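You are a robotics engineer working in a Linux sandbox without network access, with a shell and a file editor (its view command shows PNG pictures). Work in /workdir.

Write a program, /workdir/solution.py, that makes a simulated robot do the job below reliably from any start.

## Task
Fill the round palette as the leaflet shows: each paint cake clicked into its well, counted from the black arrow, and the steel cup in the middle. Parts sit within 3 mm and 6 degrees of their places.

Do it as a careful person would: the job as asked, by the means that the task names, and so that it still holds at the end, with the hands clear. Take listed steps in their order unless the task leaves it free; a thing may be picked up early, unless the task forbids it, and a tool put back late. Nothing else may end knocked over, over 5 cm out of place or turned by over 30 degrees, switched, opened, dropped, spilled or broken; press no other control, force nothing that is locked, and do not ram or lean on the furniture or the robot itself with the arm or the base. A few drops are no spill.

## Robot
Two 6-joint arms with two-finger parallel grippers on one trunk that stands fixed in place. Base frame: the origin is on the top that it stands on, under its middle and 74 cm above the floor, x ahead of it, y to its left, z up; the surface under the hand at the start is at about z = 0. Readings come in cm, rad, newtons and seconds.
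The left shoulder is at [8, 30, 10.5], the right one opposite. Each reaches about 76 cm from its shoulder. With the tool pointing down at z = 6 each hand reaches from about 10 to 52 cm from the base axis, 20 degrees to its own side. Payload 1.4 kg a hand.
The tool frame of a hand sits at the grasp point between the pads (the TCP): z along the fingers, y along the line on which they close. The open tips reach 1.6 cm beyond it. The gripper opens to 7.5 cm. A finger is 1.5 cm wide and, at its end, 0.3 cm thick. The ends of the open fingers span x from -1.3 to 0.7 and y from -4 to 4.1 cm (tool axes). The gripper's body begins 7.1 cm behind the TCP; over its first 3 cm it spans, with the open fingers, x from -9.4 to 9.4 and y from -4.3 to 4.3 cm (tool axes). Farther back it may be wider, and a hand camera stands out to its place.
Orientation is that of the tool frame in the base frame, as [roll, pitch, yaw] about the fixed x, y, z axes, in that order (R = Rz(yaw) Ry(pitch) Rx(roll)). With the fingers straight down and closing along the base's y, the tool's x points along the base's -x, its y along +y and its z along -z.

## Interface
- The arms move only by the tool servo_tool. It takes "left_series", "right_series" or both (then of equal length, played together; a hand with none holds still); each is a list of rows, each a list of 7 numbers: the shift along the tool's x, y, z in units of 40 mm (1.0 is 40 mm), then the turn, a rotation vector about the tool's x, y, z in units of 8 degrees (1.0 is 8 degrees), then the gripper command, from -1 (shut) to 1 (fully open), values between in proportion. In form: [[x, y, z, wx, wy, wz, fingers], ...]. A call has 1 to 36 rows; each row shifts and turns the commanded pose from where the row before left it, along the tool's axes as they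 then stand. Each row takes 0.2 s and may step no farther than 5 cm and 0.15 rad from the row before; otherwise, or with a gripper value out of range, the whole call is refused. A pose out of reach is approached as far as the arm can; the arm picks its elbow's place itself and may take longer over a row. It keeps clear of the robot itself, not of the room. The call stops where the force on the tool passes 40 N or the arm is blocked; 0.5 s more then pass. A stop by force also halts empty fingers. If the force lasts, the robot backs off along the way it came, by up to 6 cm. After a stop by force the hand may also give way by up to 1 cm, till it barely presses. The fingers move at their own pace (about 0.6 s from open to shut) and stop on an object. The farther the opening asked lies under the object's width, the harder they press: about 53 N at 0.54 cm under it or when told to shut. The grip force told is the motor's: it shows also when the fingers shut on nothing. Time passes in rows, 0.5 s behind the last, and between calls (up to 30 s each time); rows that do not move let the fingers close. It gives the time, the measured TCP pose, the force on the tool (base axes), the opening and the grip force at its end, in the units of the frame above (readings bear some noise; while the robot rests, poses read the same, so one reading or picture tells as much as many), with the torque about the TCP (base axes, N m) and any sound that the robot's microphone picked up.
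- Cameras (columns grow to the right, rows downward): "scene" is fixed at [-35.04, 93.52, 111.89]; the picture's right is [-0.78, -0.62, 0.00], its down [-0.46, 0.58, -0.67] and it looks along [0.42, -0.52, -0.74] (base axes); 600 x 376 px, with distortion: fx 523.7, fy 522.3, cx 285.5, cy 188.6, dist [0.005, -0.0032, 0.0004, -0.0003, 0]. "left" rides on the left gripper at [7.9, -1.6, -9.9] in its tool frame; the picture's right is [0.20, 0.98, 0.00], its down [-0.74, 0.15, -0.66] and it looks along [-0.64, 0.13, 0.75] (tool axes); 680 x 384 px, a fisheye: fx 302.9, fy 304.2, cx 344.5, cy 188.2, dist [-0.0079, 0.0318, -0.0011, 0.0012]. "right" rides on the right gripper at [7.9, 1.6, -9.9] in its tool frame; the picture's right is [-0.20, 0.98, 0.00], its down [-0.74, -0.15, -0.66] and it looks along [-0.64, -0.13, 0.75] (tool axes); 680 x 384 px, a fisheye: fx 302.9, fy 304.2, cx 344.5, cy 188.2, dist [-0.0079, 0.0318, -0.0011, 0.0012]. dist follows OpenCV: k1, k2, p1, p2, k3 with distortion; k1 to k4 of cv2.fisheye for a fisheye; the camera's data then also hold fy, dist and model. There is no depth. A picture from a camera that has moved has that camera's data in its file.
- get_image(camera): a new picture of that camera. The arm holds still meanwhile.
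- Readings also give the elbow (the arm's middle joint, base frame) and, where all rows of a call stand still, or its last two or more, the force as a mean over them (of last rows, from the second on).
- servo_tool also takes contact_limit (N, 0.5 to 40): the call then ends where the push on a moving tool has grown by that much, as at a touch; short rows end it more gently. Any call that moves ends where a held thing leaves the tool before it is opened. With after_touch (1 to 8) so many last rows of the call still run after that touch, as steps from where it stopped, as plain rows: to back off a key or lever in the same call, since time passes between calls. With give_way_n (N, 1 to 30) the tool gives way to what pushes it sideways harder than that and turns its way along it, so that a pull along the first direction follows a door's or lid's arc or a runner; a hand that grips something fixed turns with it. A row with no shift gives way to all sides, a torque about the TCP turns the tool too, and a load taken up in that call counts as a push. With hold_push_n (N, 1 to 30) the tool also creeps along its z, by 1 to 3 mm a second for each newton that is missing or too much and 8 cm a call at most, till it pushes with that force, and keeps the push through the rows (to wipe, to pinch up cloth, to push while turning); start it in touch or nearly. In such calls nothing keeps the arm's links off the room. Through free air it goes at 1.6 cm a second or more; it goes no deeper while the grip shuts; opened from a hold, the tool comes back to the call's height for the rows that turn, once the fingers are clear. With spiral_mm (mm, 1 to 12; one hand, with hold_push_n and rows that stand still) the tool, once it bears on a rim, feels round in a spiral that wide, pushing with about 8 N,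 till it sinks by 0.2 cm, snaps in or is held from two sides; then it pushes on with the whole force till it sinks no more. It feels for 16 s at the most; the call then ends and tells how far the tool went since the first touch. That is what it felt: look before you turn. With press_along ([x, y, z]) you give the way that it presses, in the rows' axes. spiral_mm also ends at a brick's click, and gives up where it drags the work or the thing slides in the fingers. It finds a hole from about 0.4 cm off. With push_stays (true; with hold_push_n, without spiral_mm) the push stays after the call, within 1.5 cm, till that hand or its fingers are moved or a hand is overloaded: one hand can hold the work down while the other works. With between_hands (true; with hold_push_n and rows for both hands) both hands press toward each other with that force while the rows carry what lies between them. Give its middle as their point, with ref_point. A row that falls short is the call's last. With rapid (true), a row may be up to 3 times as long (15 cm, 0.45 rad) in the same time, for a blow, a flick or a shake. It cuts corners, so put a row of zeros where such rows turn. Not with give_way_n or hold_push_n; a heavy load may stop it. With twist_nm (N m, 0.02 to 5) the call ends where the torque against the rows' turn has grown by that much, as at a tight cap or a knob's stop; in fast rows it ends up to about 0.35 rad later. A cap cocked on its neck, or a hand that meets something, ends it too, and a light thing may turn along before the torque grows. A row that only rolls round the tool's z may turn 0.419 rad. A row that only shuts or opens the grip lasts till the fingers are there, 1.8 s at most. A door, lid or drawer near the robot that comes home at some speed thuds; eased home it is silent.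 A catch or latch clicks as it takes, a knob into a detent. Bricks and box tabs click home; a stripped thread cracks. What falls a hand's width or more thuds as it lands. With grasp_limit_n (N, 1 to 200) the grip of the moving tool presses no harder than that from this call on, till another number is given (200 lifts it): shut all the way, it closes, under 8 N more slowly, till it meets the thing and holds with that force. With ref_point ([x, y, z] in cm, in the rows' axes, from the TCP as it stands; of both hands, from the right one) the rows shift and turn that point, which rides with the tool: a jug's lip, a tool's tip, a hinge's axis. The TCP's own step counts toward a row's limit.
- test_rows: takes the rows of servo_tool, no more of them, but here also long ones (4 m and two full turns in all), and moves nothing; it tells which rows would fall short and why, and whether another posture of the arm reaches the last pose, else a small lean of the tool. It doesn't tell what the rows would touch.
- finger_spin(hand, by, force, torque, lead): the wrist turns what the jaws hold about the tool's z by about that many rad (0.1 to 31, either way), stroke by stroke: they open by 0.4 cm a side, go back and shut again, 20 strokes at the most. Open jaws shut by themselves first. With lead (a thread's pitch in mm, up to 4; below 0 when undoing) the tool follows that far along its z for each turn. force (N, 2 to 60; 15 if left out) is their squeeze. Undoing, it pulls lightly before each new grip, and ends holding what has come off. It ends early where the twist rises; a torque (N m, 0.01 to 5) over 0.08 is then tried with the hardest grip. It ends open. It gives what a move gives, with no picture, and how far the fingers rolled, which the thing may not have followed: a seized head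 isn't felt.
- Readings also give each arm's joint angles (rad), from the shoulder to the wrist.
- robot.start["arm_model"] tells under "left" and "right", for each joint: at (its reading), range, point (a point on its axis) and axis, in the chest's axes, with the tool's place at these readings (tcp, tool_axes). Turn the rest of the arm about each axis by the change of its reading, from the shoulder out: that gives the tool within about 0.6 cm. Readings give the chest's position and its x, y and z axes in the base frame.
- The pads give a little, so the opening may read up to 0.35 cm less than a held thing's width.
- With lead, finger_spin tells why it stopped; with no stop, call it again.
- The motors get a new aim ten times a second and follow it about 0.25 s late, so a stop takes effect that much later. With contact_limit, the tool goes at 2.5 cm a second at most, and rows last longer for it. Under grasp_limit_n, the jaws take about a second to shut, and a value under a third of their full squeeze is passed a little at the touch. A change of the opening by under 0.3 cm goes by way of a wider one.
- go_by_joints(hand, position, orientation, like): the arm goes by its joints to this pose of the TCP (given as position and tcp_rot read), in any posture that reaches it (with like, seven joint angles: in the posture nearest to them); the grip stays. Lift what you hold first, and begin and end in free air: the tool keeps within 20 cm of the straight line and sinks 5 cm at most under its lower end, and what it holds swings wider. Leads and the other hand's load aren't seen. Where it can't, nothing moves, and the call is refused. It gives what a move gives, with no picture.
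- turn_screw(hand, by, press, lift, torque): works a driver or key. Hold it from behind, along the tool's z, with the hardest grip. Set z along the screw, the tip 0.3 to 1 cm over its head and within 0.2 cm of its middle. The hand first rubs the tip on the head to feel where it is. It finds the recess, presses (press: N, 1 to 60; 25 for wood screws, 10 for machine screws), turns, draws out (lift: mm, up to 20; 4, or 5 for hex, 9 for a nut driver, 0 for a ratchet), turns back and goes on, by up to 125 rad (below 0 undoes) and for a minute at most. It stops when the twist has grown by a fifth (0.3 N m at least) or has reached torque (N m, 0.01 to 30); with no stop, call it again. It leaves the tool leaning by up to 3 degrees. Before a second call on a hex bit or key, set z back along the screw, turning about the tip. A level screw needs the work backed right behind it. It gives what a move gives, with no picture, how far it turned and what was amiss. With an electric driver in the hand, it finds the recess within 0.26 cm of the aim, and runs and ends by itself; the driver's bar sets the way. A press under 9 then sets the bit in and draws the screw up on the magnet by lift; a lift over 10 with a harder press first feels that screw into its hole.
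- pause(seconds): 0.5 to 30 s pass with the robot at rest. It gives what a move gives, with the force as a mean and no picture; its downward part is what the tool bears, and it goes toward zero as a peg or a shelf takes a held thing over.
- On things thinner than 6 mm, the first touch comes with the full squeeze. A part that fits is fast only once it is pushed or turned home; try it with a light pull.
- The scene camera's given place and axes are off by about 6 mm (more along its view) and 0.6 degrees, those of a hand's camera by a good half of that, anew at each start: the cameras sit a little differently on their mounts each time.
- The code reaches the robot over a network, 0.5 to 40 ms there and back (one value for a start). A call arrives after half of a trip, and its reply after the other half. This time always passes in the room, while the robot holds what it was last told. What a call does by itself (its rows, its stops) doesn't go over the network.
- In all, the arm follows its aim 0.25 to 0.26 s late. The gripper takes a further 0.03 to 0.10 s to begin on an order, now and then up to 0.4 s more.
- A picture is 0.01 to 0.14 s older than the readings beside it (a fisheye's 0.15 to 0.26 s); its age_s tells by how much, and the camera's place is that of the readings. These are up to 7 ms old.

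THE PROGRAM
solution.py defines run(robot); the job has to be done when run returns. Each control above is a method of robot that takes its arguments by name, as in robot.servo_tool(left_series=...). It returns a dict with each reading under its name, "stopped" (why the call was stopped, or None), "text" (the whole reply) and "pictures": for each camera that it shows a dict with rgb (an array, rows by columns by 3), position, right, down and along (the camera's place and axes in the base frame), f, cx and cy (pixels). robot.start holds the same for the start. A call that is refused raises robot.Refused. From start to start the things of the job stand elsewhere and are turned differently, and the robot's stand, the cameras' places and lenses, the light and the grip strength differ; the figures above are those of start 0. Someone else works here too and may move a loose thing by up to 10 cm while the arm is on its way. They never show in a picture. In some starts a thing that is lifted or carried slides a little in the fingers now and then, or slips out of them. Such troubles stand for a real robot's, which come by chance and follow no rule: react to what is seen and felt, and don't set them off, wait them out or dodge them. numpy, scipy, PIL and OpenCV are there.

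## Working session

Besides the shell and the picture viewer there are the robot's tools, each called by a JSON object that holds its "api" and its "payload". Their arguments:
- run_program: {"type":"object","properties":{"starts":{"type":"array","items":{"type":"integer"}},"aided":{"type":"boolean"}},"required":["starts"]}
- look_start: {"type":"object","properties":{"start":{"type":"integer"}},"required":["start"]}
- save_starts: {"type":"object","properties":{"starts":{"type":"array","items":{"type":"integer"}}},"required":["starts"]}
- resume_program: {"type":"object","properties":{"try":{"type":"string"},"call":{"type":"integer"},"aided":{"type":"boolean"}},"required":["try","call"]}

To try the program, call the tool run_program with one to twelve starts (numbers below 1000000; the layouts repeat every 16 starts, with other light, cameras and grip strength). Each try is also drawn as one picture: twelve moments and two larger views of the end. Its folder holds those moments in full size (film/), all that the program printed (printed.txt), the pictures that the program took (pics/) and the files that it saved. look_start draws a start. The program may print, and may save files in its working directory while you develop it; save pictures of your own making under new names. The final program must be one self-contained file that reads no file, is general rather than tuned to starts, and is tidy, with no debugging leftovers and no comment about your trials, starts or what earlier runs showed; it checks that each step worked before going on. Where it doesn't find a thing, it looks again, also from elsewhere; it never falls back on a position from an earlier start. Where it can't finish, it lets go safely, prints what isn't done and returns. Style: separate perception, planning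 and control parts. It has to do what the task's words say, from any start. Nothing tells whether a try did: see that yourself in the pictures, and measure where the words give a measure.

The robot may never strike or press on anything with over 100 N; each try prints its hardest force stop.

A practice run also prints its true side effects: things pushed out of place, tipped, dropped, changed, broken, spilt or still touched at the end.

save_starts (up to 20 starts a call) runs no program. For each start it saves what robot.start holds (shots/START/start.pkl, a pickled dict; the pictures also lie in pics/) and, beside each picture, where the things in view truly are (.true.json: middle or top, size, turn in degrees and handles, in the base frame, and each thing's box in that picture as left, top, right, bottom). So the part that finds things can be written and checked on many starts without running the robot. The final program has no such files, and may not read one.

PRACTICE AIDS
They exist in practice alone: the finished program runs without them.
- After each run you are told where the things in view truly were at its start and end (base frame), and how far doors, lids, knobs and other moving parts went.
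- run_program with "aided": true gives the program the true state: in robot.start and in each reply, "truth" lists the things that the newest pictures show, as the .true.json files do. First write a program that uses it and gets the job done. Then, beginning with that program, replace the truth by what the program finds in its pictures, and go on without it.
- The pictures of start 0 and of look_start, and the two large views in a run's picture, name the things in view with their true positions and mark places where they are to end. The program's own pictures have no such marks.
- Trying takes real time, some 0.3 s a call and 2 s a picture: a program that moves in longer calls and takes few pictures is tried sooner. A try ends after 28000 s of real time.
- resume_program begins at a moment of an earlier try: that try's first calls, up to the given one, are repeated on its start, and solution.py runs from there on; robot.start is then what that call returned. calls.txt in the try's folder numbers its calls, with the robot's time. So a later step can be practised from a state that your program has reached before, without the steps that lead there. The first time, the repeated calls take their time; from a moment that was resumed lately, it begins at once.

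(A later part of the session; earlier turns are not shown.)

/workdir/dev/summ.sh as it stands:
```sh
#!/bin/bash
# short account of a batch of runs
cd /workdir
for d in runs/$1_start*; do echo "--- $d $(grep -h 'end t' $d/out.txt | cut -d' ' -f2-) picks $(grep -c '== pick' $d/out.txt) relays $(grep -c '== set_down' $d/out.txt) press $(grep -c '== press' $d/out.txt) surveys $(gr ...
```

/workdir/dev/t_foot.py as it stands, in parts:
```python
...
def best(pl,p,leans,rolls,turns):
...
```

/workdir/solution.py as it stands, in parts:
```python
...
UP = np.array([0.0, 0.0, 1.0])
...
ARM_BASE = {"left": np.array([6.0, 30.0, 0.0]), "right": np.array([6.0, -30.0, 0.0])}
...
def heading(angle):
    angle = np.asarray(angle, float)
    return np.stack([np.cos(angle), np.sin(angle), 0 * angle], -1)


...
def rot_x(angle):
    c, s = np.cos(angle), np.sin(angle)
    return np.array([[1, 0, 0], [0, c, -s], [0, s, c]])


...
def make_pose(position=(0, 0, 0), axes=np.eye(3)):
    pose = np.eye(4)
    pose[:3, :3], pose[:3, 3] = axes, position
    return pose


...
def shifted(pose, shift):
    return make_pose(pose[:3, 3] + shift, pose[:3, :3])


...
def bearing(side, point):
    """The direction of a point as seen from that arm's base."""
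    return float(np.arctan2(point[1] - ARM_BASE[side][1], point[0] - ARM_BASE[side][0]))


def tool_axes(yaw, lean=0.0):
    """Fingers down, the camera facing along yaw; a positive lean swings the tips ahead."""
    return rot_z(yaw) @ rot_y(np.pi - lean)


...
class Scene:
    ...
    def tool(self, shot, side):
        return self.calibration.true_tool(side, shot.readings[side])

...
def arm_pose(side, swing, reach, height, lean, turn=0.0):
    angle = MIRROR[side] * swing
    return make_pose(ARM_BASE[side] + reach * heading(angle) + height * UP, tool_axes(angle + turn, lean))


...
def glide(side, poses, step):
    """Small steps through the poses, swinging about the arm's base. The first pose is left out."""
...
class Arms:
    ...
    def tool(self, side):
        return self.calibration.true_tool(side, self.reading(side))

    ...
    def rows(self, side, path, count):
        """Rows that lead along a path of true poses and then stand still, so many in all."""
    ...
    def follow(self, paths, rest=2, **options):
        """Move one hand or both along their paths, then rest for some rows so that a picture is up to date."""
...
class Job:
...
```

{"api": "run_program", "payload": {"starts": [46,100,101,102,103,104,105,106,107,108,109,110]}}

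```text
start 46: the program ran to its end; ended at 414 s after 286 calls; force stops 0; side effects: none; picture: runs/017_start46/film.png
truly, at the start (base frame, cm): round palette middle [30.5, -16.2, 1.0], turned -96.0 degrees; steel water cup middle [42.6, -54.0, 1.8], turned 155.0 degrees; yellow paint cake middle [49.6, -42.1, 0.9], turned 116.0 degrees; orange paint cake middle [23.9, 4.6, 1.5], turned -26.0 degrees; red paint cake middle [27.6, -44.0, 1.5], turned 163.0 degrees; pink paint cake middle [45.4, 3.5, 0.9], turned -93.0 degrees; purple paint cake middle [20.0, 19.2, 0.9], turned -66.0 degrees; blue paint cake middle [17.0, -35.8, 0.9], turned 5.0 degrees; teal paint cake middle [44.7, -5.8, 0.9], turned 92.0 degrees; green paint cake middle [13.1, -17.1, 0.9], turned 116.0 degrees; brown paint cake middle [51.9, 11.7, 0.9], turned -70.0 degrees; black paint cake middle [7.9, -44.4, 0.9], turned 99.0 degrees; white paint cake middle [12.2, -5.3, 0.9], turned -85.0 degrees; second cake board middle [31.5, -38.0, 0.5], turned -90.0 degrees; first cake board middle [31.5, 6.0, 0.5], turned -90.0 degrees
truly, at the end (base frame, cm): round palette middle [30.5, -16.2, 1.0], turned -96.0 degrees; steel water cup middle [30.5, -16.3, 3.0], turned -142.0 degrees; yellow paint cake middle [37.0, -20.9, 2.1], turned 161.0 degrees; orange paint cake middle [33.8, -23.5, 2.1], turned -77.0 degrees; red paint cake middle [29.7, -24.2, 2.1], turned -148.0 degrees; pink paint cake middle [25.9, -22.7, 2.1], turned -114.0 degrees; purple paint cake middle [23.2, -19.5, 2.1], turned -132.0 degrees; blue paint cake middle [22.6, -15.5, 2.1], turned 115.0 degrees; teal paint cake middle [24.0, -11.6, 2.1], turned 105.0 degrees; green paint cake middle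 [27.2, -9.0, 2.1], turned 120.0 degrees; brown paint cake middle [31.3, -8.3, 2.1], turned -59.0 degrees; black paint cake middle [35.2, -9.7, 2.1], turned -115.0 degrees; white paint cake middle [37.8, -12.9, 2.1], turned -159.0 degrees; second cake board middle [31.5, -38.0, 0.5], turned -90.0 degrees; first cake board middle [31.5, 6.0, 0.5], turned -90.0 degrees
The palette is filled.

start 100: the program ran to its end; ended at 462 s after 297 calls; force stops 0; side effects: none; picture: runs/017_start100/film.png
truly, at the start (base frame, cm): round palette middle [30.9, -8.0, 1.0], turned -90.0 degrees; steel water cup middle [39.7, -30.1, 2.4], turned 77.0 degrees; yellow paint cake middle [35.1, -39.9, 0.9], turned -98.0 degrees; orange paint cake middle [4.6, 11.7, 0.9], turned 115.0 degrees; red paint cake middle [15.3, -23.0, 0.9], turned -110.0 degrees; pink paint cake middle [33.6, 11.3, 1.5], turned 42.0 degrees; purple paint cake middle [15.1, 22.5, 0.9], turned 116.0 degrees; blue paint cake middle [45.5, -12.7, 0.9], turned 34.0 degrees; teal paint cake middle [41.0, 30.6, 0.9], turned -34.0 degrees; green paint cake middle [17.0, -16.2, 0.9], turned -33.0 degrees; brown paint cake middle [46.6, 12.2, 0.9], turned -47.0 degrees; black paint cake middle [24.3, -43.8, 0.9], turned -180.0 degrees; white paint cake middle [38.5, 13.5, 1.5], turned 113.0 degrees; second cake board middle [31.5, -28.0, 0.5], turned -90.0 degrees; first cake board middle [31.5, 16.0, 0.5], turned -90.0 degrees; colour wheel leaflet middle [60.1, -4.5, 13.3], turned -89.0 degrees
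truly, at the end (base frame, cm): round palette middle [30.9, -8.0, 1.0], turned -90.0 degrees; steel water cup middle [30.9, -8.1, 3.0], turned 117.0 degrees; yellow paint cake middle [37.9, -12.0, 2.1], turned -50.0 degrees; orange paint cake middle [34.9, -14.9, 2.1], turned 38.0 degrees; red paint cake middle [31.0, -16.0, 2.1], turned -81.0 degrees; pink paint cake middle [26.9, -15.0, 2.1], turned 12.0 degrees; purple paint cake middle [24.0, -12.0, 2.1], turned 58.0 degrees; blue paint cake middle [22.9, -8.0, 2.1], turned 73.0 degrees; teal paint cake middle [24.0, -4.0, 2.1], turned -98.0 degrees; green paint cake middle [26.9, -1.1, 2.1], turned -29.0 degrees; brown paint cake middle [30.9, 0.0, 2.1], turned -52.0 degrees; black paint cake middle [34.9, -1.0, 2.1], turned -111.0 degrees; white paint cake middle [37.8, -4.0, 2.1], turned 94.0 degrees; second cake board middle [31.5, -28.0, 0.5], turned -90.0 degrees; first cake board middle [31.5, 16.0, 0.5], turned -90.0 degrees
The palette is filled.

start 101: the program ran to its end; ended at 522 s after 361 calls; force stops 3, the hardest at 63 N; side effects: none; picture: runs/017_start101/film.png
truly, at the start (base frame, cm): round palette middle [31.8, -4.8, 1.0], turned -90.0 degrees; steel water cup middle [37.1, -42.1, 1.8], turned 129.0 degrees; yellow paint cake middle [24.2, -23.9, 1.5], turned 109.0 degrees; orange paint cake middle [8.5, 14.1, 0.9], turned -137.0 degrees; red paint cake middle [34.9, -33.1, 1.5], turned -48.0 degrees; pink paint cake middle [39.6, 11.9, 1.5], turned -75.0 degrees; purple paint cake middle [28.7, 10.9, 1.5], turned -105.0 degrees; blue paint cake middle [2.9, -18.1, 0.9], turned -94.0 degrees; teal paint cake middle [34.9, 21.1, 1.5], turned -126.0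 degrees; green paint cake middle [45.7, -17.6, 0.9], turned 71.0 degrees; brown paint cake middle [51.2, 16.8, 0.9], turned -107.0 degrees; black paint cake middle [33.9, -24.6, 1.5], turned -58.0 degrees; white paint cake middle [45.8, 25.0, 0.9], turned -64.0 degrees; second cake board middle [30.4, -26.6, 0.5], turned -94.0 degrees; first cake board middle [31.5, 16.0, 0.5], turned -90.0 degrees; colour wheel leaflet middle [59.8, -8.3, 13.3], turned -87.0 degrees
truly, at the end (base frame, cm): round palette middle [31.8, -4.8, 1.0], turned -90.0 degrees; steel water cup middle [31.9, -4.9, 3.0], turned -164.0 degrees; yellow paint cake middle [38.8, -8.8, 2.1], turned 172.0 degrees; orange paint cake middle [35.8, -11.7, 2.1], turned 156.0 degrees; red paint cake middle [31.9, -12.8, 2.1], turned -7.0 degrees; pink paint cake middle [27.8, -11.8, 2.1], turned -109.0 degrees; purple paint cake middle [24.9, -8.9, 2.1], turned -130.0 degrees; blue paint cake middle [23.8, -4.9, 2.1], turned -97.0 degrees; teal paint cake middle [24.9, -0.9, 2.1], turned -167.0 degrees; green paint cake middle [27.8, 2.1, 2.1], turned 110.0 degrees; brown paint cake middle [31.8, 3.2, 2.1], turned -91.0 degrees; black paint cake middle [35.8, 2.1, 2.1], turned -33.0 degrees; white paint cake middle [38.7, -0.8, 2.1], turned -100.0 degrees; second cake board middle [30.4, -26.6, 0.5], turned -94.0 degrees; first cake board middle [31.5, 16.0, 0.5], turned -90.0 degrees
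yellow: it does not show under the hand as expected
blue: a move was stopped (stopped in row 6 (right hand): the force on the tool passed its limit at 59 N (the readings are from after the stop) (hand on the robot's body); the commanded pose is now the measured one)
blue: a move was stopped (stopped in row 6 (right hand): the force on the tool passed its limit at 63 N (the readings are from after the stop) (hand on the robot's body); the commanded pose is now the measured one)
blue: a move was stopped (stopped in row 6 (right hand): the force on the tool passed its limit at 46 N (the readings are from after the stop) (hand on the robot's body); the commanded pose is now the measured one)
white: it did not enter its well
The palette is filled.

start 102: the program ran to its end; ended at 543 s after 402 calls; force stops 0; side effects: none; picture: runs/017_start102/film.png
truly, at the start (base frame, cm): round palette middle [31.5, -11.0, 1.0], turned -90.0 degrees; steel water cup middle [37.1, -32.9, 2.4], turned -32.0 degrees; yellow paint cake middle [15.9, -4.9, 0.9], turned 90.0 degrees; orange paint cake middle [45.3, 6.2, 0.9], turned 47.0 degrees; red paint cake middle [14.0, -38.2, 0.9], turned -35.0 degrees; pink paint cake middle [55.9, 16.5, 0.9], turned 125.0 degrees; purple paint cake middle [25.6, 13.2, 1.5], turned 61.0 degrees; blue paint cake middle [36.4, -47.7, 0.9], turned 151.0 degrees; teal paint cake middle [48.0, 14.2, 0.9], turned 25.0 degrees; green paint cake middle [45.7, -9.4, 0.9], turned 142.0 degrees; brown paint cake middle [29.4, 8.3, 1.5], turned 38.0 degrees; black paint cake middle [44.3, -39.7, 0.9], turned -102.0 degrees; second cake board middle [31.5, -33.0, 0.5], turned -90.0 degrees; first cake board middle [31.5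, 11.0, 0.5], turned -90.0 degrees; colour wheel leaflet middle [59.3, -15.4, 13.3], turned -90.0 degrees
truly, at the end (base frame, cm): round palette middle [31.5, -11.0, 1.0], turned -90.0 degrees; steel water cup middle [31.5, -11.0, 3.0], turned 10.0 degrees; yellow paint cake middle [38.4, -15.0, 2.1], turned 46.0 degrees; orange paint cake middle [35.5, -17.9, 2.1], turned 27.0 degrees; red paint cake middle [31.5, -19.0, 2.1], turned -21.0 degrees; pink paint cake middle [27.5, -17.9, 2.1], turned 75.0 degrees; purple paint cake middle [24.6, -15.0, 2.1], turned 34.0 degrees; blue paint cake middle [23.5, -11.0, 2.1], turned -119.0 degrees; teal paint cake middle [24.6, -7.0, 2.1], turned -18.0 degrees; green paint cake middle [27.5, -4.1, 2.1], turned 165.0 degrees; brown paint cake middle [31.5, -3.0, 2.1], turned 27.0 degrees; black paint cake middle [35.5, -4.1, 2.1], turned -45.0 degrees; white paint cake middle [38.4, -7.0, 2.1], turned 100.0 degrees; second cake board middle [31.5, -33.0, 0.5], turned -90.0 degrees; first cake board middle [31.5, 11.0, 0.5], turned -90.0 degrees
red: it is not between the fingers
red: no hand can bring it to its well
pink: it did not enter its well
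The palette is filled.

start 103: the program ran to its end; ended at 501 s after 337 calls; force stops 0; side effects: none; picture: runs/017_start103/film.png
truly, at the start (base frame, cm): round palette middle [31.5, -16.0, 1.0], turned -90.0 degrees; steel water cup middle [46.8, -51.6, 1.8], turned 147.0 degrees; yellow paint cake middle [39.3, -41.9, 1.5], turned 126.0 degrees; orange paint cake middle [34.0, 18.9, 0.9], turned 55.0 degrees; red paint cake middle [15.0, -32.3, 0.9], turned -79.0 degrees; pink paint cake middle [49.6, 10.4, 0.9], turned -14.0 degrees; purple paint cake middle [17.9, 11.0, 0.9], turned -164.0 degrees; blue paint cake middle [45.0, -27.2, 0.9], turned 8.0 degrees; teal paint cake middle [45.1, -0.7, 0.9], turned 78.0 degrees; green paint cake middle [36.3, -33.8, 1.5], turned -156.0 degrees; brown paint cake middle [15.4, -6.0, 0.9], turned 26.0 degrees; black paint cake middle [29.8, -53.5, 0.9], turned -125.0 degrees; white paint cake middle [20.0, 18.4, 0.9], turned -2.0 degrees; second cake board middle [31.5, -38.0, 0.5], turned -90.0 degrees; colour wheel leaflet middle [58.9, -15.9, 13.3], turned -92.0 degrees; first cake board middle [31.5, 6.0, 0.5], turned -90.0 degrees
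truly, at the end (base frame, cm): round palette middle [31.5, -16.0, 1.0], turned -90.0 degrees; steel water cup middle [31.5, -16.0, 3.0], turned -157.0 degrees; yellow paint cake middle [38.4, -20.0, 2.1], turned 163.0 degrees; orange paint cake middle [35.5, -22.9, 2.1], turned -66.0 degrees; red paint cake middle [31.5, -24.0, 2.1], turned -19.0 degrees; pink paint cake middle [27.5, -22.9, 2.1], turned -105.0 degrees; purple paint cake middle [24.6, -20.0, 2.1], turned 128.0 degrees; blue paint cake middle [23.5, -16.0, 2.1], turned 52.0 degrees; teal paint cake middle [24.6, -12.0, 2.1], turned 49.0 degrees; green paint cake middle [27.5, -9.1, 2.1], turned -106.0 degrees; brown paint cake middle [31.5, -8.0, 2.1], turned 0.0 degrees; black paint cake middle [35.5, -9.1, 2.1], turned -48.0 degrees; white paint cake middle [38.4, -12.0, 2.1], turned -69.0 degrees; second cake board middle [31.5, -38.0, 0.5], turned -90.0 degrees; first cake board middle [31.5, 6.0, 0.5], turned -90.0 degrees
The palette is filled.

start 104: the program ran to its end; ended at 451 s after 293 calls; force stops 0; side effects: none; picture: runs/017_start104/film.png
truly, at the start (base frame, cm): round palette middle [28.8, 3.1, 1.0], turned 175.0 degrees; steel water cup middle [37.4, -14.2, 2.4], turned 12.0 degrees; yellow paint cake middle [44.4, -3.2, 0.9], turned -65.0 degrees; orange paint cake middle [27.5, 28.8, 1.5], turned -16.0 degrees; red paint cake middle [16.7, -12.3, 0.9], turned 27.0 degrees; pink paint cake middle [44.6, 11.8, 0.9], turned -104.0 degrees; blue paint cake middle [19.1, -31.0, 0.9], turned -178.0 degrees; teal paint cake middle [33.6, 42.7, 0.9], turned 72.0 degrees; green paint cake middle [39.2, -23.6, 1.5], turned 84.0 degrees; brown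 paint cake middle [34.0, 22.4, 1.5], turned 139.0 degrees; black paint cake middle [28.7, -31.4, 0.9], turned -73.0 degrees; white paint cake middle [16.0, 23.6, 0.9], turned -144.0 degrees; first cake board middle [31.5, 26.0, 0.5], turned -90.0 degrees; second cake board middle [31.5, -18.0, 0.5], turned -90.0 degrees; colour wheel leaflet middle [59.6, 6.9, 13.3], turned -89.0 degrees
truly, at the end (base frame, cm): round palette middle [28.8, 3.1, 1.0], turned 175.0 degrees; steel water cup middle [28.9, 3.1, 3.0], turned 40.0 degrees; yellow paint cake middle [24.2, -3.4, 2.1], turned -44.0 degrees; orange paint cake middle [21.6, -0.3, 2.1], turned -76.0 degrees; red paint cake middle [20.9, 3.8, 2.1], turned 43.0 degrees; pink paint cake middle [22.3, 7.7, 2.1], turned -143.0 degrees; purple paint cake middle [25.5, 10.4, 2.1], turned -27.0 degrees; blue paint cake middle [29.5, 11.1, 2.1], turned -80.0 degrees; teal paint cake middle [33.4, 9.6, 2.1], turned 10.0 degrees; green paint cake middle [36.1, 6.5, 2.1], turned 147.0 degrees; brown paint cake middle [36.8, 2.4, 2.1], turned 111.0 degrees; black paint cake middle [35.4, -1.5, 2.1], turned -24.0 degrees; white paint cake middle [32.2, -4.2, 2.1], turned 162.0 degrees; first cake board middle [31.5, 26.0, 0.5], turned -90.0 degrees; second cake board middle [31.5, -18.0, 0.5], turned -90.0 degrees
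The palette is filled.

start 105: the program ran to its end; ended at 446 s after 309 calls; force stops 0; side effects: none; picture: runs/017_start105/film.png
truly, at the start (base frame, cm): round palette middle [31.3, 8.0, 1.0], turned -94.0 degrees; steel water cup middle [10.2, -5.2, 1.8], turned 46.0 degrees; yellow paint cake middle [17.0, 12.4, 0.9], turned 159.0 degrees; orange paint cake middle [45.4, 8.0, 0.9], turned 93.0 degrees; red paint cake middle [46.4, -17.6, 0.9], turned 68.0 degrees; pink paint cake middle [18.1, 27.8, 0.9], turned 52.0 degrees; purple paint cake middle [30.7, 28.2, 1.5], turned 28.0 degrees; blue paint cake middle [40.0, -23.3, 1.5], turned -19.0 degrees; teal paint cake middle [17.2, -1.0, 0.9], turned 12.0 degrees; green paint cake middle [27.7, -20.6, 1.5], turned 97.0 degrees; brown paint cake middle [55.7, 36.5, 0.9], turned -66.0 degrees; black paint cake middle [16.4, -7.8, 0.9], turned 9.0 degrees; white paint cake middle [26.7, 32.8, 1.5], turned -76.0 degrees; first cake board middle [31.5, 31.0, 0.5], turned -90.0 degrees; second cake board middle [32.9, -16.2, 0.5], turned -101.0 degrees; colour wheel leaflet middle [59.0, 11.5, 13.3], turned -88.0 degrees
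truly, at the end (base frame, cm): round palette middle [31.3, 8.0, 1.0], turned -94.0 degrees; steel water cup middle [31.3, 8.1, 3.0], turned 89.0 degrees; yellow paint cake middle [38.0, 3.5, 2.1], turned 179.0 degrees; orange paint cake middle [34.8, 0.8, 2.1], turned 100.0 degrees; red paint cake middle [30.7, 0.1, 2.1], turned 102.0 degrees; pink paint cake middle [26.8, 1.4, 2.1], turned -27.0 degrees; purple paint cake middle [24.1, 4.6, 2.1], turned -24.0 degrees; blue paint cake middle [23.4, 8.6, 2.1], turned 33.0 degrees; teal paint cake middle [24.7, 12.5, 2.1], turned 9.0 degrees; green paint cake middle [27.9, 15.2, 2.1], turned 137.0 degrees; brown paint cake middle [31.9, 16.0, 2.1], turned -103.0 degrees; black paint cake middle [35.9, 14.6, 2.1], turned 57.0 degrees; white paint cake middle [38.6, 11.5, 2.1], turned -115.0 degrees; first cake board middle [31.5, 31.0, 0.5], turned -90.0 degrees; second cake board middle [32.9, -16.2, 0.5], turned -101.0 degrees
The palette is filled.

start 106: the program ran to its end; ended at 433 s after 289 calls; force stops 0; side effects: none; picture: runs/017_start106/film.png
truly, at the start (base frame, cm): round palette middle [31.5, 4.0, 1.0], turned -90.0 degrees; steel water cup middle [29.8, -13.9, 2.4], turned -63.0 degrees; yellow paint cake middle [44.8, 0.6, 0.9], turned -101.0 degrees; orange paint cake middle [14.4, 8.3, 0.9], turned 103.0 degrees; red paint cake middle [13.5, 1.2, 0.9], turned 10.0 degrees; pink paint cake middle [24.4, 23.4, 1.5], turned -138.0 degrees; purple paint cake middle [45.3, 6.7, 0.9], turned 3.0 degrees; blue paint cake middle [38.6, -30.5, 0.9], turned 74.0 degrees; teal paint cake middle [15.8, 29.6, 0.9], turned 42.0 degrees; green paint cake middle [46.0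, -6.4, 0.9], turned 144.0 degrees; brown paint cake middle [38.8, 25.4, 1.5], turned -115.0 degrees; black paint cake middle [12.8, -17.9, 0.9], turned -44.0 degrees; white paint cake middle [44.4, 21.9, 0.9], turned -13.0 degrees; first cake board middle [31.5, 26.0, 0.5], turned -90.0 degrees; second cake board middle [30.4, -17.5, 0.5], turned -86.0 degrees; colour wheel leaflet middle [60.1, 5.7, 13.3], turned -90.0 degrees
truly, at the end (base frame, cm): round palette middle [31.5, 4.0, 1.0], turned -90.0 degrees; steel water cup middle [31.6, 4.0, 3.0], turned -45.0 degrees; yellow paint cake middle [38.4, 0.0, 2.1], turned -105.0 degrees; orange paint cake middle [35.5, -2.9, 2.1], turned 67.0 degrees; red paint cake middle [31.5, -4.0, 2.1], turned -21.0 degrees; pink paint cake middle [27.5, -2.9, 2.1], turned 173.0 degrees; purple paint cake middle [24.6, 0.0, 2.1], turned -24.0 degrees; blue paint cake middle [23.5, 4.0, 2.1], turned 138.0 degrees; teal paint cake middle [24.6, 8.0, 2.1], turned -51.0 degrees; green paint cake middle [27.5, 10.9, 2.1], turned 176.0 degrees; brown paint cake middle [31.5, 12.0, 2.1], turned -141.0 degrees; black paint cake middle [35.5, 10.9, 2.1], turned 6.0 degrees; white paint cake middle [38.4, 8.0, 2.1], turned -35.0 degrees; first cake board middle [31.5, 26.0, 0.5], turned -90.0 degrees; second cake board middle [30.4, -17.5, 0.5], turned -86.0 degrees
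The palette is filled.

start 107: the program ran to its end; ended at 446 s after 303 calls; force stops 0; side effects: none; picture: runs/017_start107/film.png
truly, at the start (base frame, cm): round palette middle [30.4, -0.7, 1.0], turned -87.0 degrees; steel water cup middle [22.8, -38.4, 1.8], turned -161.0 degrees; yellow paint cake middle [-0.6, -11.5, 0.9], turned -20.0 degrees; orange paint cake middle [29.2, 17.6, 1.5], turned -135.0 degrees; red paint cake middle [14.6, -35.8, 0.9], turned 34.0 degrees; pink paint cake middle [45.4, 30.3, 0.9], turned -57.0 degrees; purple paint cake middle [25.7, 33.5, 0.9], turned 119.0 degrees; blue paint cake middle [14.9, -1.7, 0.9], turned 60.0 degrees; teal paint cake middle [17.3, 37.3, 0.9], turned 149.0 degrees; green paint cake middle [29.9, -23.4, 1.5], turned 157.0 degrees; brown paint cake middle [23.9, 19.9, 1.5], turned -173.0 degrees; black paint cake middle [41.9, -18.2, 0.9], turned -100.0 degrees; second cake board middle [26.5, -23.0, 0.5], turned -90.0 degrees; first cake board middle [25.0, 20.7, 0.5], turned -90.0 degrees; colour wheel leaflet middle [55.4, 2.5, 13.3], turned -90.0 degrees; light switch rocker middle [68.6, 35.0, 40.3], turned to 7.0 degrees (shut -7.0, open 7.0)
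truly, at the end (base frame, cm): round palette middle [30.4, -0.7, 1.0], turned -87.0 degrees; steel water cup middle [30.4, -0.6, 3.0], turned -73.0 degrees; yellow paint cake middle [37.5, -4.3, 2.1], turned 66.0 degrees; orange paint cake middle [34.8, -7.4, 2.1], turned 178.0 degrees; red paint cake middle [30.8, -8.7, 2.1], turned 133.0 degrees; pink paint cake middle [26.8, -7.8, 2.1], turned -130.0 degrees; purple paint cake middle [23.7, -5.0, 2.1], turned 46.0 degrees; blue paint cake middle [22.4, -1.0, 2.1], turned 72.0 degrees; teal paint cake middle [23.3, 3.0, 2.1], turned 24.0 degrees; green paint cake middle [26.1, 6.1, 2.1], turned -157.0 degrees; brown paint cake middle [30.0, 7.3, 2.1], turned -176.0 degrees; black paint cake middle [34.1, 6.4, 2.1], turned -79.0 degrees; white paint cake middle [37.2, 3.7, 2.1], turned -149.0 degrees; second cake board middle [26.5, -23.0, 0.5], turned -90.0 degrees; first cake board middle [25.0, 20.7, 0.5], turned -90.0 degrees
truly, parts that move: light switch rocker turns from -7 (shut) to 7 (open) degrees: 7 at the start, 7 to 7 on the way, 7 at the end
The palette is filled.

start 108: the program ran to its end; ended at 752 s after 505 calls; force stops 0; side effects: none; picture: runs/017_start108/film.png
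truly, at the start (base frame, cm): round palette middle [31.5, -6.0, 1.0], turned -90.0 degrees; steel water cup middle [32.9, -43.1, 1.8], turned 8.0 degrees; yellow paint cake middle [15.6, -24.7, 0.9], turned 29.0 degrees; orange paint cake middle [25.7, 29.2, 0.9], turned 72.0 degrees; red paint cake middle [14.8, -39.4, 0.9], turned -61.0 degrees; pink paint cake middle [15.7, -12.4, 0.9], turned -38.0 degrees; purple paint cake middle [9.6, 16.2, 0.9], turned -6.0 degrees; blue paint cake middle [17.3, -4.3, 0.9], turned 143.0 degrees; teal paint cake middle [8.0, -2.1, 0.9], turned -71.0 degrees; green paint cake middle [41.7, -22.9, 1.5], turned -101.0 degrees; brown paint cake middle [16.9, 26.0, 0.9], turned 85.0 degrees; black paint cake middle [31.7, -30.0, 1.5], turned -63.0 degrees; white paint cake middle [45.1, -5.8, 0.9], turned 95.0 degrees; second cake board middle [33.3, -26.7, 0.5], turned -93.0 degrees; first cake board middle [34.6, 15.4, 0.5], turned -96.0 degrees; colour wheel leaflet middle [59.5, -5.7, 13.3], turned -89.0 degrees
truly, at the end (base frame, cm): round palette middle [31.5, -6.0, 1.0], turned -90.0 degrees; steel water cup middle [31.5, -6.1, 3.0], turned 79.0 degrees; yellow paint cake middle [8.1, -21.8, 0.9], turned 30.0 degrees; orange paint cake middle [35.5, -12.9, 2.1], turned 8.0 degrees; red paint cake middle [31.5, -14.0, 2.1], turned 57.0 degrees; pink paint cake middle [27.5, -12.9, 2.1], turned -74.0 degrees; purple paint cake middle [24.6, -10.0, 2.1], turned -33.0 degrees; blue paint cake middle [23.5, -6.0, 2.1], turned 150.0 degrees; teal paint cake middle [24.6, -2.0, 2.1], turned -80.0 degrees; green paint cake middle [27.5, 0.9, 2.1], turned -56.0 degrees; brown paint cake middle [31.5, 2.0, 2.1], turned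 36.0 degrees; black paint cake middle [35.5, 0.9, 2.1], turned -25.0 degrees; white paint cake middle [38.4, -2.0, 2.1], turned 103.0 degrees; second cake board middle [33.3, -26.7, 0.5], turned -93.0 degrees; first cake board middle [34.6, 15.4, 0.5], turned -96.0 degrees
yellow: it does not show under the hand as expected
yellow: it is not where it was seen
yellow: no hand can bring it to its well
yellow: it does not show near where it fell
yellow: it does not show near where it fell
yellow: it does not show near where it fell
yellow: it does not show near where it fell
Not done: yellow.

start 109: the program ran to its end; ended at 455 s after 300 calls; force stops 0; side effects: none; picture: runs/017_start109/film.png
truly, at the start (base frame, cm): round palette middle [31.5, -11.0, 1.0], turned -90.0 degrees; steel water cup middle [36.0, -48.3, 1.8], turned 20.0 degrees; yellow paint cake middle [15.9, -34.6, 0.9], turned -173.0 degrees; red paint cake middle [27.6, -49.7, 0.9], turned -7.0 degrees; pink paint cake middle [30.8, 9.2, 1.5], turned -172.0 degrees; purple paint cake middle [44.9, 4.3, 0.9], turned -135.0 degrees; blue paint cake middle [45.1, -27.3, 0.9], turned 32.0 degrees; teal paint cake middle [24.7, 5.6, 1.5], turned 116.0 degrees; green paint cake middle [9.7, -14.4, 0.9], turned -93.0 degrees; brown paint cake middle [17.4, -14.4, 0.9], turned -131.0 degrees; black paint cake middle [45.0, -12.0, 0.9], turned -177.0 degrees; white paint cake middle [10.9, -4.0, 0.9], turned -173.0 degrees; second cake board middle [31.5, -33.0, 0.5], turned -90.0 degrees; first cake board middle [31.5, 11.0, 0.5], turned -90.0 degrees; colour wheel leaflet middle [58.4, -6.1, 13.3], turned -90.0 degrees
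truly, at the end (base frame, cm): round palette middle [31.5, -11.0, 1.0], turned -90.0 degrees; steel water cup middle [31.5, -11.1, 3.0], turned 88.0 degrees; yellow paint cake middle [38.4, -15.0, 2.1], turned -88.0 degrees; orange paint cake middle [35.5, -17.9, 2.1], turned 121.0 degrees; red paint cake middle [31.5, -19.0, 2.1], turned 58.0 degrees; pink paint cake middle [27.5, -17.9, 2.1], turned 159.0 degrees; purple paint cake middle [24.6, -15.0, 2.1], turned -168.0 degrees; blue paint cake middle [23.5, -11.0, 2.1], turned 87.0 degrees; teal paint cake middle [24.6, -7.0, 2.1], turned 106.0 degrees; green paint cake middle [27.5, -4.1, 2.1], turned -96.0 degrees; brown paint cake middle [31.5, -3.0, 2.1], turned -127.0 degrees; black paint cake middle [35.5, -4.1, 2.1], turned -172.0 degrees; white paint cake middle [38.4, -7.0, 2.1], turned -141.0 degrees; second cake board middle [31.5, -33.0, 0.5], turned -90.0 degrees; first cake board middle [31.5, 11.0, 0.5], turned -90.0 degrees
The palette is filled.

start 110: the program ran to its end; ended at 469 s after 323 calls; force stops 0; side effects: none; picture: runs/017_start110/film.png
truly, at the start (base frame, cm): round palette middle [30.5, -16.2, 1.0], turned -96.0 degrees; steel water cup middle [42.6, -54.0, 1.8], turned 155.0 degrees; yellow paint cake middle [49.6, -42.1, 0.9], turned 116.0 degrees; orange paint cake middle [23.9, 4.6, 1.5], turned -26.0 degrees; red paint cake middle [27.6, -44.0, 1.5], turned 163.0 degrees; pink paint cake middle [45.4, 3.5, 0.9], turned -93.0 degrees; purple paint cake middle [20.0, 19.2, 0.9], turned -66.0 degrees; blue paint cake middle [17.0, -35.8, 0.9], turned 5.0 degrees; teal paint cake middle [44.7, -5.8, 0.9], turned 92.0 degrees; green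 paint cake middle [13.1, -17.1, 0.9], turned 116.0 degrees; brown paint cake middle [51.9, 11.7, 0.9], turned -70.0 degrees; black paint cake middle [7.9, -44.4, 0.9], turned 99.0 degrees; white paint cake middle [12.2, -5.3, 0.9], turned -85.0 degrees; second cake board middle [31.5, -38.0, 0.5], turned -90.0 degrees; first cake board middle [31.5, 6.0, 0.5], turned -90.0 degrees; light switch rocker middle [73.6, 20.0, 40.3], turned to 7.0 degrees (shut -7.0, open 7.0)
truly, at the end (base frame, cm): round palette middle [30.5, -16.2, 1.0], turned -96.0 degrees; steel water cup middle [30.5, -16.3, 3.0], turned -141.0 degrees; yellow paint cake middle [37.0, -20.9, 2.1], turned 161.0 degrees; orange paint cake middle [33.8, -23.5, 2.1], turned -76.0 degrees; red paint cake middle [29.7, -24.2, 2.1], turned -147.0 degrees; pink paint cake middle [25.8, -22.7, 2.1], turned -114.0 degrees; purple paint cake middle [23.2, -19.5, 2.1], turned -111.0 degrees; blue paint cake middle [22.6, -15.4, 2.1], turned 115.0 degrees; teal paint cake middle [24.0, -11.5, 2.1], turned 104.0 degrees; green paint cake middle [27.2, -8.9, 2.1], turned 119.0 degrees; brown paint cake middle [31.3, -8.3, 2.1], turned -117.0 degrees; black paint cake middle [35.2, -9.7, 2.1], turned -115.0 degrees; white paint cake middle [37.8, -13.0, 2.1], turned -159.0 degrees; second cake board middle [31.5, -38.0, 0.5], turned -90.0 degrees; first cake board middle [31.5, 6.0, 0.5], turned -90.0 degrees
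truly, parts that move: light switch rocker turns from -7 (shut) to 7 (open) degrees: 7 at the start, 7 to 7 on the way, 7 at the end
purple: it does not show under the hand as expected
The palette is filled.
```

```bash
cd /workdir && dev/summ.sh 017 150 6; echo; grep -A32 "== pick blue" runs/017_start101/out.txt | cut -c1-210 | head -60
```

```text
--- runs/017_start100 end t 462.3 clicked 11 seated 12 picks 12 relays 0 press 0 surveys 1
--- runs/017_start101 end t 522.2 clicked 11 seated 12 picks 16 relays 0 press 1 surveys 1
33 !! SETBACK it does not show under the hand as expected
149 !! SETBACK a move was stopped (stopped in row 6 (right hand): the force on the tool passed its limit at 59 N (the readings are from after the stop
155 !! SETBACK a move was stopped (stopped in row 6 (right hand): the force on the tool passed its limit at 63 N (the readings are from after the stop
161 !! SETBACK a move was stopped (stopped in row 6 (right hand): the force on the tool passed its limit at 46 N (the readings are from after the stop
309 !! SETBACK it did not enter its well
--- runs/017_start102 end t 542.6 clicked 11 seated 12 picks 14 relays 0 press 0 surveys 2
79 !! SETBACK it is not between the fingers
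114 !! SETBACK no hand can bring it to its well
215 !! SETBACK it did not enter its well
--- runs/017_start103 end t 501.0 clicked 11 seated 12 picks 14 relays 2 press 0 surveys 1
--- runs/017_start104 end t 451.4 clicked 11 seated 12 picks 12 relays 0 press 0 surveys 1
--- runs/017_start105 end t 446.5 clicked 11 seated 12 picks 12 relays 0 press 1 surveys 1
--- runs/017_start106 end t 433.3 clicked 11 seated 12 picks 12 relays 0 press 0 surveys 1
--- runs/017_start107 end t 446.5 clicked 11 seated 12 picks 12 relays 0 press 0 surveys 1
--- runs/017_start108 end t 751.7 clicked 10 seated 11 picks 18 relays 0 press 0 surveys 6
33 !! SETBACK it does not show under the hand as expected
37 !! SETBACK it is not where it was seen
100 !! SETBACK no hand can bring it to its well
137 !! SETBACK it does not show near where it fell
415 !! SETBACK it does not show near where it fell
453 !! SETBACK it does not show near where it fell
--- runs/017_start109 end t 455.4 clicked 11 seated 12 picks 12 relays 0 press 1 surveys 1
--- runs/017_start110 end t 469.2 clicked 11 seated 12 picks 13 relays 0 press 0 surveys 1
128 !! SETBACK it does not show under the hand as expected
--- runs/017_start46 end t 413.7 clicked 11 seated 12 picks 12 relays 0 press 0 surveys 1

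143 == pick blue t 195.3 [  2.02 -18.08   0.3 ]
145    test right hand would fall short: row 21 (row 21: the arm would meet the robot's body; short by 0.8 cm and 0.0 rad; no clear posture reaches the last pose from here; it does with the tool turned by [-0.0
147   stand right lean 0.00 turn -0.60 cost 0.34 [0.  0.  6.5] err [ 0.14 -0.16  0.18]
148   fit blue [  2.06 -17.66   0.41] [-0. -0.  1.] 80 0.78 True
149    call right t 209.4  F [0.5, -0.3, 4.5] w 4.71 ["stopped in row 6 (right hand): the force on the tool passed its limit at 59 N (the readings are from after the stop) (hand on the robot's body); the comman
149 !! SETBACK a move was stopped (stopped in row 6 (right hand): the force on the tool passed its limit at 59 N (the readings are from after the stop) (hand on the robot's body); the commanded pose is now the 
150 == pick blue t 210.9 [  2.06 -17.66   0.41]
151    test right hand would fall short: row 3 (row 3: the arm would meet the robot's body; short by 0.5 cm and 0.0 rad; no clear posture reaches the last pose from here; it does with the tool turned by [-0.07,
153   stand right lean 0.00 turn -0.60 cost 0.34 [0.  0.  6.5] err [ 0.04 -0.15  0.09]
154   fit blue [  2.1  -17.64   0.45] [-0. -0.  1.] 80 0.76 True
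155    call right t 214.8  F [-0.9, -0.8, 5.7] w 4.71 ["stopped in row 6 (right hand): the force on the tool passed its limit at 63 N (the readings are from after the stop) (hand on the robot's body); the comma
155 !! SETBACK a move was stopped (stopped in row 6 (right hand): the force on the tool passed its limit at 63 N (the readings are from after the stop) (hand on the robot's body); the commanded pose is now the 
156 == pick blue t 216.3 [  2.1  -17.64   0.45]
157    test right hand would fall short: row 3 (row 3: the arm would meet the robot's body; short by 0.5 cm and 0.0 rad; no clear posture reaches the last pose from here; it does with the tool turned by [-0.07,
159   stand right lean 0.00 turn -0.60 cost 0.34 [0.  0.  6.5] err [ 0.03 -0.1   0.05]
160   fit blue [  2.06 -17.68   0.47] [-0. -0.  1.] 80 0.76 True
161    call right t 220.3  F [0.0, -0.5, 5.7] w 4.74 ["stopped in row 6 (right hand): the force on the tool passed its limit at 46 N (the readings are from after the stop) (hand on the robot's body); the comman
161 !! SETBACK a move was stopped (stopped in row 6 (right hand): the force on the tool passed its limit at 46 N (the readings are from after the stop) (hand on the robot's body); the commanded pose is now the 
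162 == pick blue t 221.8 [  2.06 -17.68   0.47]
163    test right hand would fall short: row 4 (row 4: the arm would meet the robot's body; short by 2.1 cm and 0.0 rad; no clear posture reaches the last pose from here; it does with the tool turned by [-0.227
167   stand left lean 0.45 turn 0.61 cost 0.61 [0.  0.  6.5] err [-0.16  0.28 -0.01]
168   fit blue [  2.23 -17.91   0.65] [-0.  0.  1.] 84 0.76 True
170   fit blue [  2.2  -18.1    0.77] [ 0. -0.  1.] 86 0.64 True
174 == insert blue t 244.7
176   stand left lean 0.45 turn 0.00 cost 0.18 [0.  0.  6.5] err [-0.02  0.23  0.05]
177   fit blue [0.8  0.03 2.61] [-0.43  0.   -0.9 ] 61 0.85 True
177   pal [-0.06 -0.04  0.03] [-0.37  0.68  0.01] 512 0.80 True
177   rel [-0.07  0.3   6.38]
179   fit blue [0.81 0.05 2.6 ] [-0.43  0.   -0.9 ] 60 0.87 True
179   pal [-0.1  -0.09  0.02] [-0.29  0.79 -0.17] 505 0.71 True
179   rel [-0.03 -0.04  1.26]
183    call left t 256.0 12 F [0.4, 1.4, 12.0] w 2.45 ['heard: snap']
187   pal [ 0.   -0.01  0.06] [-0.29  0.51 -0.02] 485 0.73 True
187   fit blue [23.37 -5.11  1.44] [0.01 0.01 1.  ] 84 0.82 True
187 == pick teal t 260.9 [35.07 20.55  0.3 ]
189   stand left lean 0.15 turn 0.00 cost 0.00 [0.  0.  6.5] err [0.25 0.04 0.12]
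190   fit teal [35.09 20.56  0.5 ] [-0. -0.  1.] 81 0.88 True
192   fit teal [35.19 20.51  0.39] [-0. -0.  1.] 84 0.71 True
195 == insert teal t 271.9
197   stand left lean 0.15 turn 0.00 cost 0.00 [0.  0.  6.5] err [-0.14  0.08 -0.01]
198   fit teal [0.23 0.03 2.48] [-0.15  0.   -0.99] 54 0.67 True
198   pal [ 0.13 -0.01  0.08] [-0.22  0.29 -0.02] 437 0.81 True
198   rel [-0.26  0.04  6.49]
200   fit teal [0.22 0.04 2.49] [-0.15  0.   -0.99] 54 0.76 True
200   pal [ 0.11 -0.04  0.09] [-0.26  0.4   0.11] 356 0.78 True
200   rel [0.07 0.18 1.29]
203    call left t 281.9 12 F [-0.5, 1.8, 13.1] w 2.44 ['heard: snap']
207   pal [-0.07 -0.12  0.13] [-0.27  0.25 -0.26] 418 0.81 True
207   fit teal [24.51 -1.21  1.52] [0.   0.01 1.  ] 80 0.69 True
207 == pick green t 286.8 [ 44.22 -18.29   0.3 ]
210   stand right lean 0.15 turn -0.20 cost 0.03 [0.  0.  6.5] err [-0.42 -0.06  0.27]
```

```bash
cd /workdir && grep -v "   pal" runs/017_start108/out.txt | cut -c1-230 | head -24; echo; grep -v "   pal" runs/017_start102/out.txt | grep -A40 -m1 "== pick red"  | cut -c1-200 | uniq -f1 | head -50
```

```text
0 == survey None t 0.0
28   leaflet [50.4  -7.8  -0.02] pal [31.61 -7.09] -2.0 spots 985 cal [ 2.17  0.22 -0.84 -3.58 -1.45 -1.52 -0.95  0.1   0.04  1.    1.04 -6.66]
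28   parts yellow:[ 15.  -25.4] orange:[26.9 28.5] red:[ 13.6 -40.2] pink:[ 15.5 -13. ] purple:[10.7 16.2] blue:[17.4 -4.8] teal:[ 8.3 -2.3] green:[ 41.4 -24.4] brown:[18.2 25.7] black:[ 30.8 -31.4] white:[45.  -7.4] cup:[ 31.6 -4
28 == pick yellow t 37.2 [ 15.   -25.37   0.3 ]
30   stand right lean 0.00 turn -0.59 cost 0.36 [0.  0.  6.5] err [ 0.33  0.05 -0.11]
31   fit yellow [ 15.07 -25.38   0.23] [-0.  0.  1.] 78 0.82 True
33   fit yellow [ 14.96 -25.44   0.2 ] [-0.  0.  1.] 81 0.00 False
33 !! SETBACK it does not show under the hand as expected
34 == pick yellow t 53.5 [ 15.07 -25.38   0.23]
36   stand right lean 0.00 turn -0.59 cost 0.37 [0.  0.  6.5] err [0.01 0.09 0.07]
37   fit yellow [ 15.29 -25.34   0.24] [0. 0. 1.] 80 0.00 False
37 !! SETBACK it is not where it was seen
37 == survey None t 54.9
74   leaflet [50.4  -7.8  -0.02] pal [31.65 -7.23] -2.3 spots 1043 cal [ 2.22  0.53 -1.01 -3.74 -1.54 -1.72 -1.25  0.21 -0.04  1.12  1.1  -6.76]
74   parts yellow:[  7.6 -22.3] orange:[26.9 28.6] red:[ 13.7 -40.2] pink:[ 15.5 -13.3] purple:[10.8 16.2] blue:[17.4 -5.1] teal:[ 8.3 -2.3] green:[ 41.4 -24.7] brown:[18.3 25.6] black:[ 30.7 -31.6] white:[44.9 -7.5] cup:[ 31.5 -4
74 == pick yellow t 104.5 [  7.62 -22.3    0.3 ]
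75    test right hand would fall short: row 8, 9 (row 8: the arm would meet the robot's body; short by 0.6 cm and 0.017 rad; no clear posture reaches the last pose from here)
76    test right hand would fall short: row 9 (row 9: the arm would meet the robot's body; short by 5.4 cm and 0.0 rad; no clear posture reaches the last pose from here)
77    test right hand would fall short: row 9 (row 9: the arm would meet the robot's body; short by 5.4 cm and 0.0 rad; no clear posture reaches the last pose from here)
78    test right hand would fall short: row 9 (row 9: the arm would meet the robot's body; short by 5.4 cm and 0.0 rad; no clear posture reaches the last pose from here)
80    test left hand would fall short: row 33 (row 33: the arm would meet the robot's body; short by 5.6 cm and 0.0 rad; no clear posture reaches the last pose from here)
81    test left hand would fall short: row 33 (row 33: the arm would meet the robot's body; short by 5.6 cm and 0.0 rad; no clear posture reaches the last pose from here)
82    test right hand would fall short: row 16 (row 16: the arm would meet the robot's body; short by 4.7 cm and 0.0 rad; no clear posture reaches the last pose from here)
83    test left hand would fall short: row 33 (row 33: the arm would meet the robot's body; short by 5.4 cm and 0.0 rad; no clear posture reaches the last pose from here)

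67 == pick red t 94.5 [ 13.39 -38.12   0.3 ]
68    test right hand would fall short: row 16 (row 16: the arm would meet the robot's body; short by 0.7 cm and 0.0 rad; no clear posture reaches the last pose from here; it does with the tool turned
70   stand right lean 0.00 turn -0.59 cost 0.34 [0.  0.  6.5] err [-0.14 -0.06  0.23]
71   fit red [ 13.47 -38.15   0.34] [-0.  0.  1.] 80 0.79 True
73   fit red [ 13.46 -38.15   0.25] [-0.  0.  1.] 82 0.78 True
79 !! SETBACK it is not between the fingers
81 == pick red t 110.9 [ 13.47 -38.16   0.  ]
89   fallen red 4 [ 12.97 -38.53   0.76] tilt 15
90    test right hand would fall short: row 4 (row 4: the arm would meet the robot's body; short by 5.4 cm and 0.0 rad; no clear posture reaches the last pose from here)
91    test right hand would fall short: row 5 (row 5: the arm would meet the robot's body; short by 6.0 cm and 0.0 rad; no clear posture reaches the last pose from here)
92    test right hand would fall short: row 5 (row 5: the arm would meet the robot's body; short by 5.6 cm and 0.0 rad; no clear posture reaches the last pose from here)
93    test right hand would fall short: row 7 (row 7: the arm would meet the robot's body; short by 5.8 cm and 0.0 rad; no clear posture reaches the last pose from here)
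94    test right hand would fall short: row 3, 4 (row 3: the arm would meet the robot's body; short by 0.4 cm and 0.017 rad; no clear posture reaches the last pose from here)
95    test right hand would fall short: row 5 (row 5: the arm would meet the robot's body; short by 5.3 cm and 0.0 rad; no clear posture reaches the last pose from here)
96    test right hand would fall short: row 6 (row 6: the arm would meet the robot's body; short by 5.7 cm and 0.0 rad; no clear posture reaches the last pose from here)
97    test right hand would fall short: row 7 (row 7: the arm would meet the robot's body; short by 6.6 cm and 0.035 rad; no clear posture reaches the last pose from here)
98    test right hand would fall short: row 5, 6 (row 5: the arm would meet the robot's body; short by 0.6 cm and 0.052 rad; no clear posture reaches the last pose from here)
99    test right hand would fall short: row 6 (row 6: the arm would meet the robot's body; short by 5.4 cm and 0.0 rad; no clear posture reaches the last pose from here)
100    test right hand would fall short: row 3 (row 3: the arm would meet the robot's body; short by 6.3 cm and 0.0 rad; no clear posture reaches the last pose from here)
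101    test right hand would fall short: row 7 (row 7: the arm would meet the robot's body; short by 5.4 cm and 0.0 rad; no clear posture reaches the last pose from here)
102    test right hand would fall short: row 4 (row 4: the arm would meet the robot's body; short by 5.3 cm and 0.0 rad; no clear posture reaches the last pose from here)
103    test right hand would fall short: row 6 (row 6: the arm would meet the robot's body; short by 5.2 cm and 0.0 rad; no clear posture reaches the last pose from here)
104    test right hand would fall short: row 2, 3 (row 2: the arm would meet the robot's body; short by 0.7 cm and 0.035 rad; no clear posture reaches the last pose from here)
105    test right hand would fall short: row 4, 5 (row 4: the arm would meet the robot's body; short by 0.8 cm and 0.07 rad; no clear posture reaches the last pose from here)
106    test right hand would fall short: row 6 (row 6: the arm would meet the robot's body; short by 5.2 cm and 0.0 rad; no clear posture reaches the last pose from here)
107    test right hand would fall short: row 21, 22 (row 21: the arm would meet the robot's body; short by 0.6 cm and 0.07 rad; no clear posture reaches the last pose from here; it does with the tool 
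108    test right hand would fall short: row 21, 22 (row 21: the arm would meet the robot's body; short by 0.3 cm and 0.052 rad; another posture of the arm reaches the last pose)
109    test right hand would fall short: row 8 (row 8: the arm would meet the robot's body; short by 5.8 cm and 0.0 rad; no clear posture reaches the last pose from here)
110    test right hand would fall short: row 19, 20 (row 19: the arm would meet the robot's body; short by 0.6 cm and 0.07 rad; no clear posture reaches the last pose from here; it does with the tool 
111    test right hand would fall short: row 7 (row 7: the arm would meet the robot's body; short by 5.3 cm and 0.0 rad; no clear posture reaches the last pose from here)
112    test right hand would fall short: row 8 (row 8: the arm would meet the robot's body; short by 5.7 cm and 0.0 rad; no clear posture reaches the last pose from here)
113    test right hand would fall short: row 5 (row 5: the arm would meet the robot's body; short by 5.2 cm and 0.0 rad; no clear posture reaches the last pose from here)
114    test right hand would fall short: row 21, 22 (row 21: the arm would meet the robot's body; short by 0.9 cm and 0.105 rad; no clear posture reaches the last pose from here; it does with the tool
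114   stand None
114 !! SETBACK no hand can bring it to its well
114 == survey None t 122.8
151   fallen red 20 [ 13.4  -38.17   1.28] tilt 0
151   leaflet [ 49.6 -15.6   0. ] pal [ 30.87 -10.76] 0.3 spots 988 cal [ 0.84  0.23  0.27  1.22  2.57  1.44  0.64 -0.02  0.07  0.87  0.44  0.51]
151   parts red:[ 13.4 -38.2] pink:[53.7 17.1] purple:[25.  13.7] blue:[ 35.5 -47.3] teal:[46.1 14.7] green:[44.3 -8.8] brown:[28.7  8.6] black:[ 43.3 -39.3] white:[11.6  7.8] cup:[ 37.  -32.9]
151 == pick red t 171.9 [ 13.4  -38.17   0.43]
159   fallen red 4 [ 13.42 -38.28   1.02] tilt 0
```

```bash
cd /workdir && cat > exp/foot.py <<'E'


def run(robot):
    import pickle
    job=Job(robot); A=job.arms; side='right'; out=[]
    A.asked_openings[side]=0
    A.follow({side:glide(side,[A.tool(side),arm_pose(side,0,16,12,-.3)],3.5)})
    for x in (-5,-3.5,-2,0,1,2,3,4,5,6):
        for y in (-14,-13,-12,-11,-10,-9,-8,-6,-3,0,3,6,8,9,10,11,12,13,14):
            if np.hypot(x,y)<5: continue
            p=ARM_BASE[side]+[x,y,0]; best=(99,'')
            for lean,turn,roll in ((-.3,-.8,.35),(-.6,-.4,.35),(0,-1.4,.9)):
                axes=tool_axes(bearing(side,p)+turn,lean)@rot_x(roll)
                Z=np.arange(10,0,-.5); poses=[make_pose(p+z*UP-axes@[0.1,0,1.6],axes) for z in Z]
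                way=glide(side,[A.tool(side),shifted(poses[0],5*heading(bearing(side,p))),poses[0]],6)
                way=way[::-1][::len(way)//16+1][::-1]; path=way+poses
                t=robot.test_rows(right_series=A.rows(side,path,len(path)))['text']
                m=re.search(r'row (\d+)',t)
                k=int(m.group(1))-1-len(way) if m else 99
                z=0 if k==99 else 11 if k<0 else Z[k]
                if z<best[0]: best=(z,t)
                if z==0: break
            out.append((x,y,*best))
    pickle.dump(out,open('foot.pkl','wb'))
    for x in sorted({o[0] for o in out}): print('%4.1f'%x,*['%d:%.1f'%(o[1],o[2]) for o in out if o[0]==x])
E
cat src/*.py exp/foot.py > solution.py
```

```text
(no output)
```

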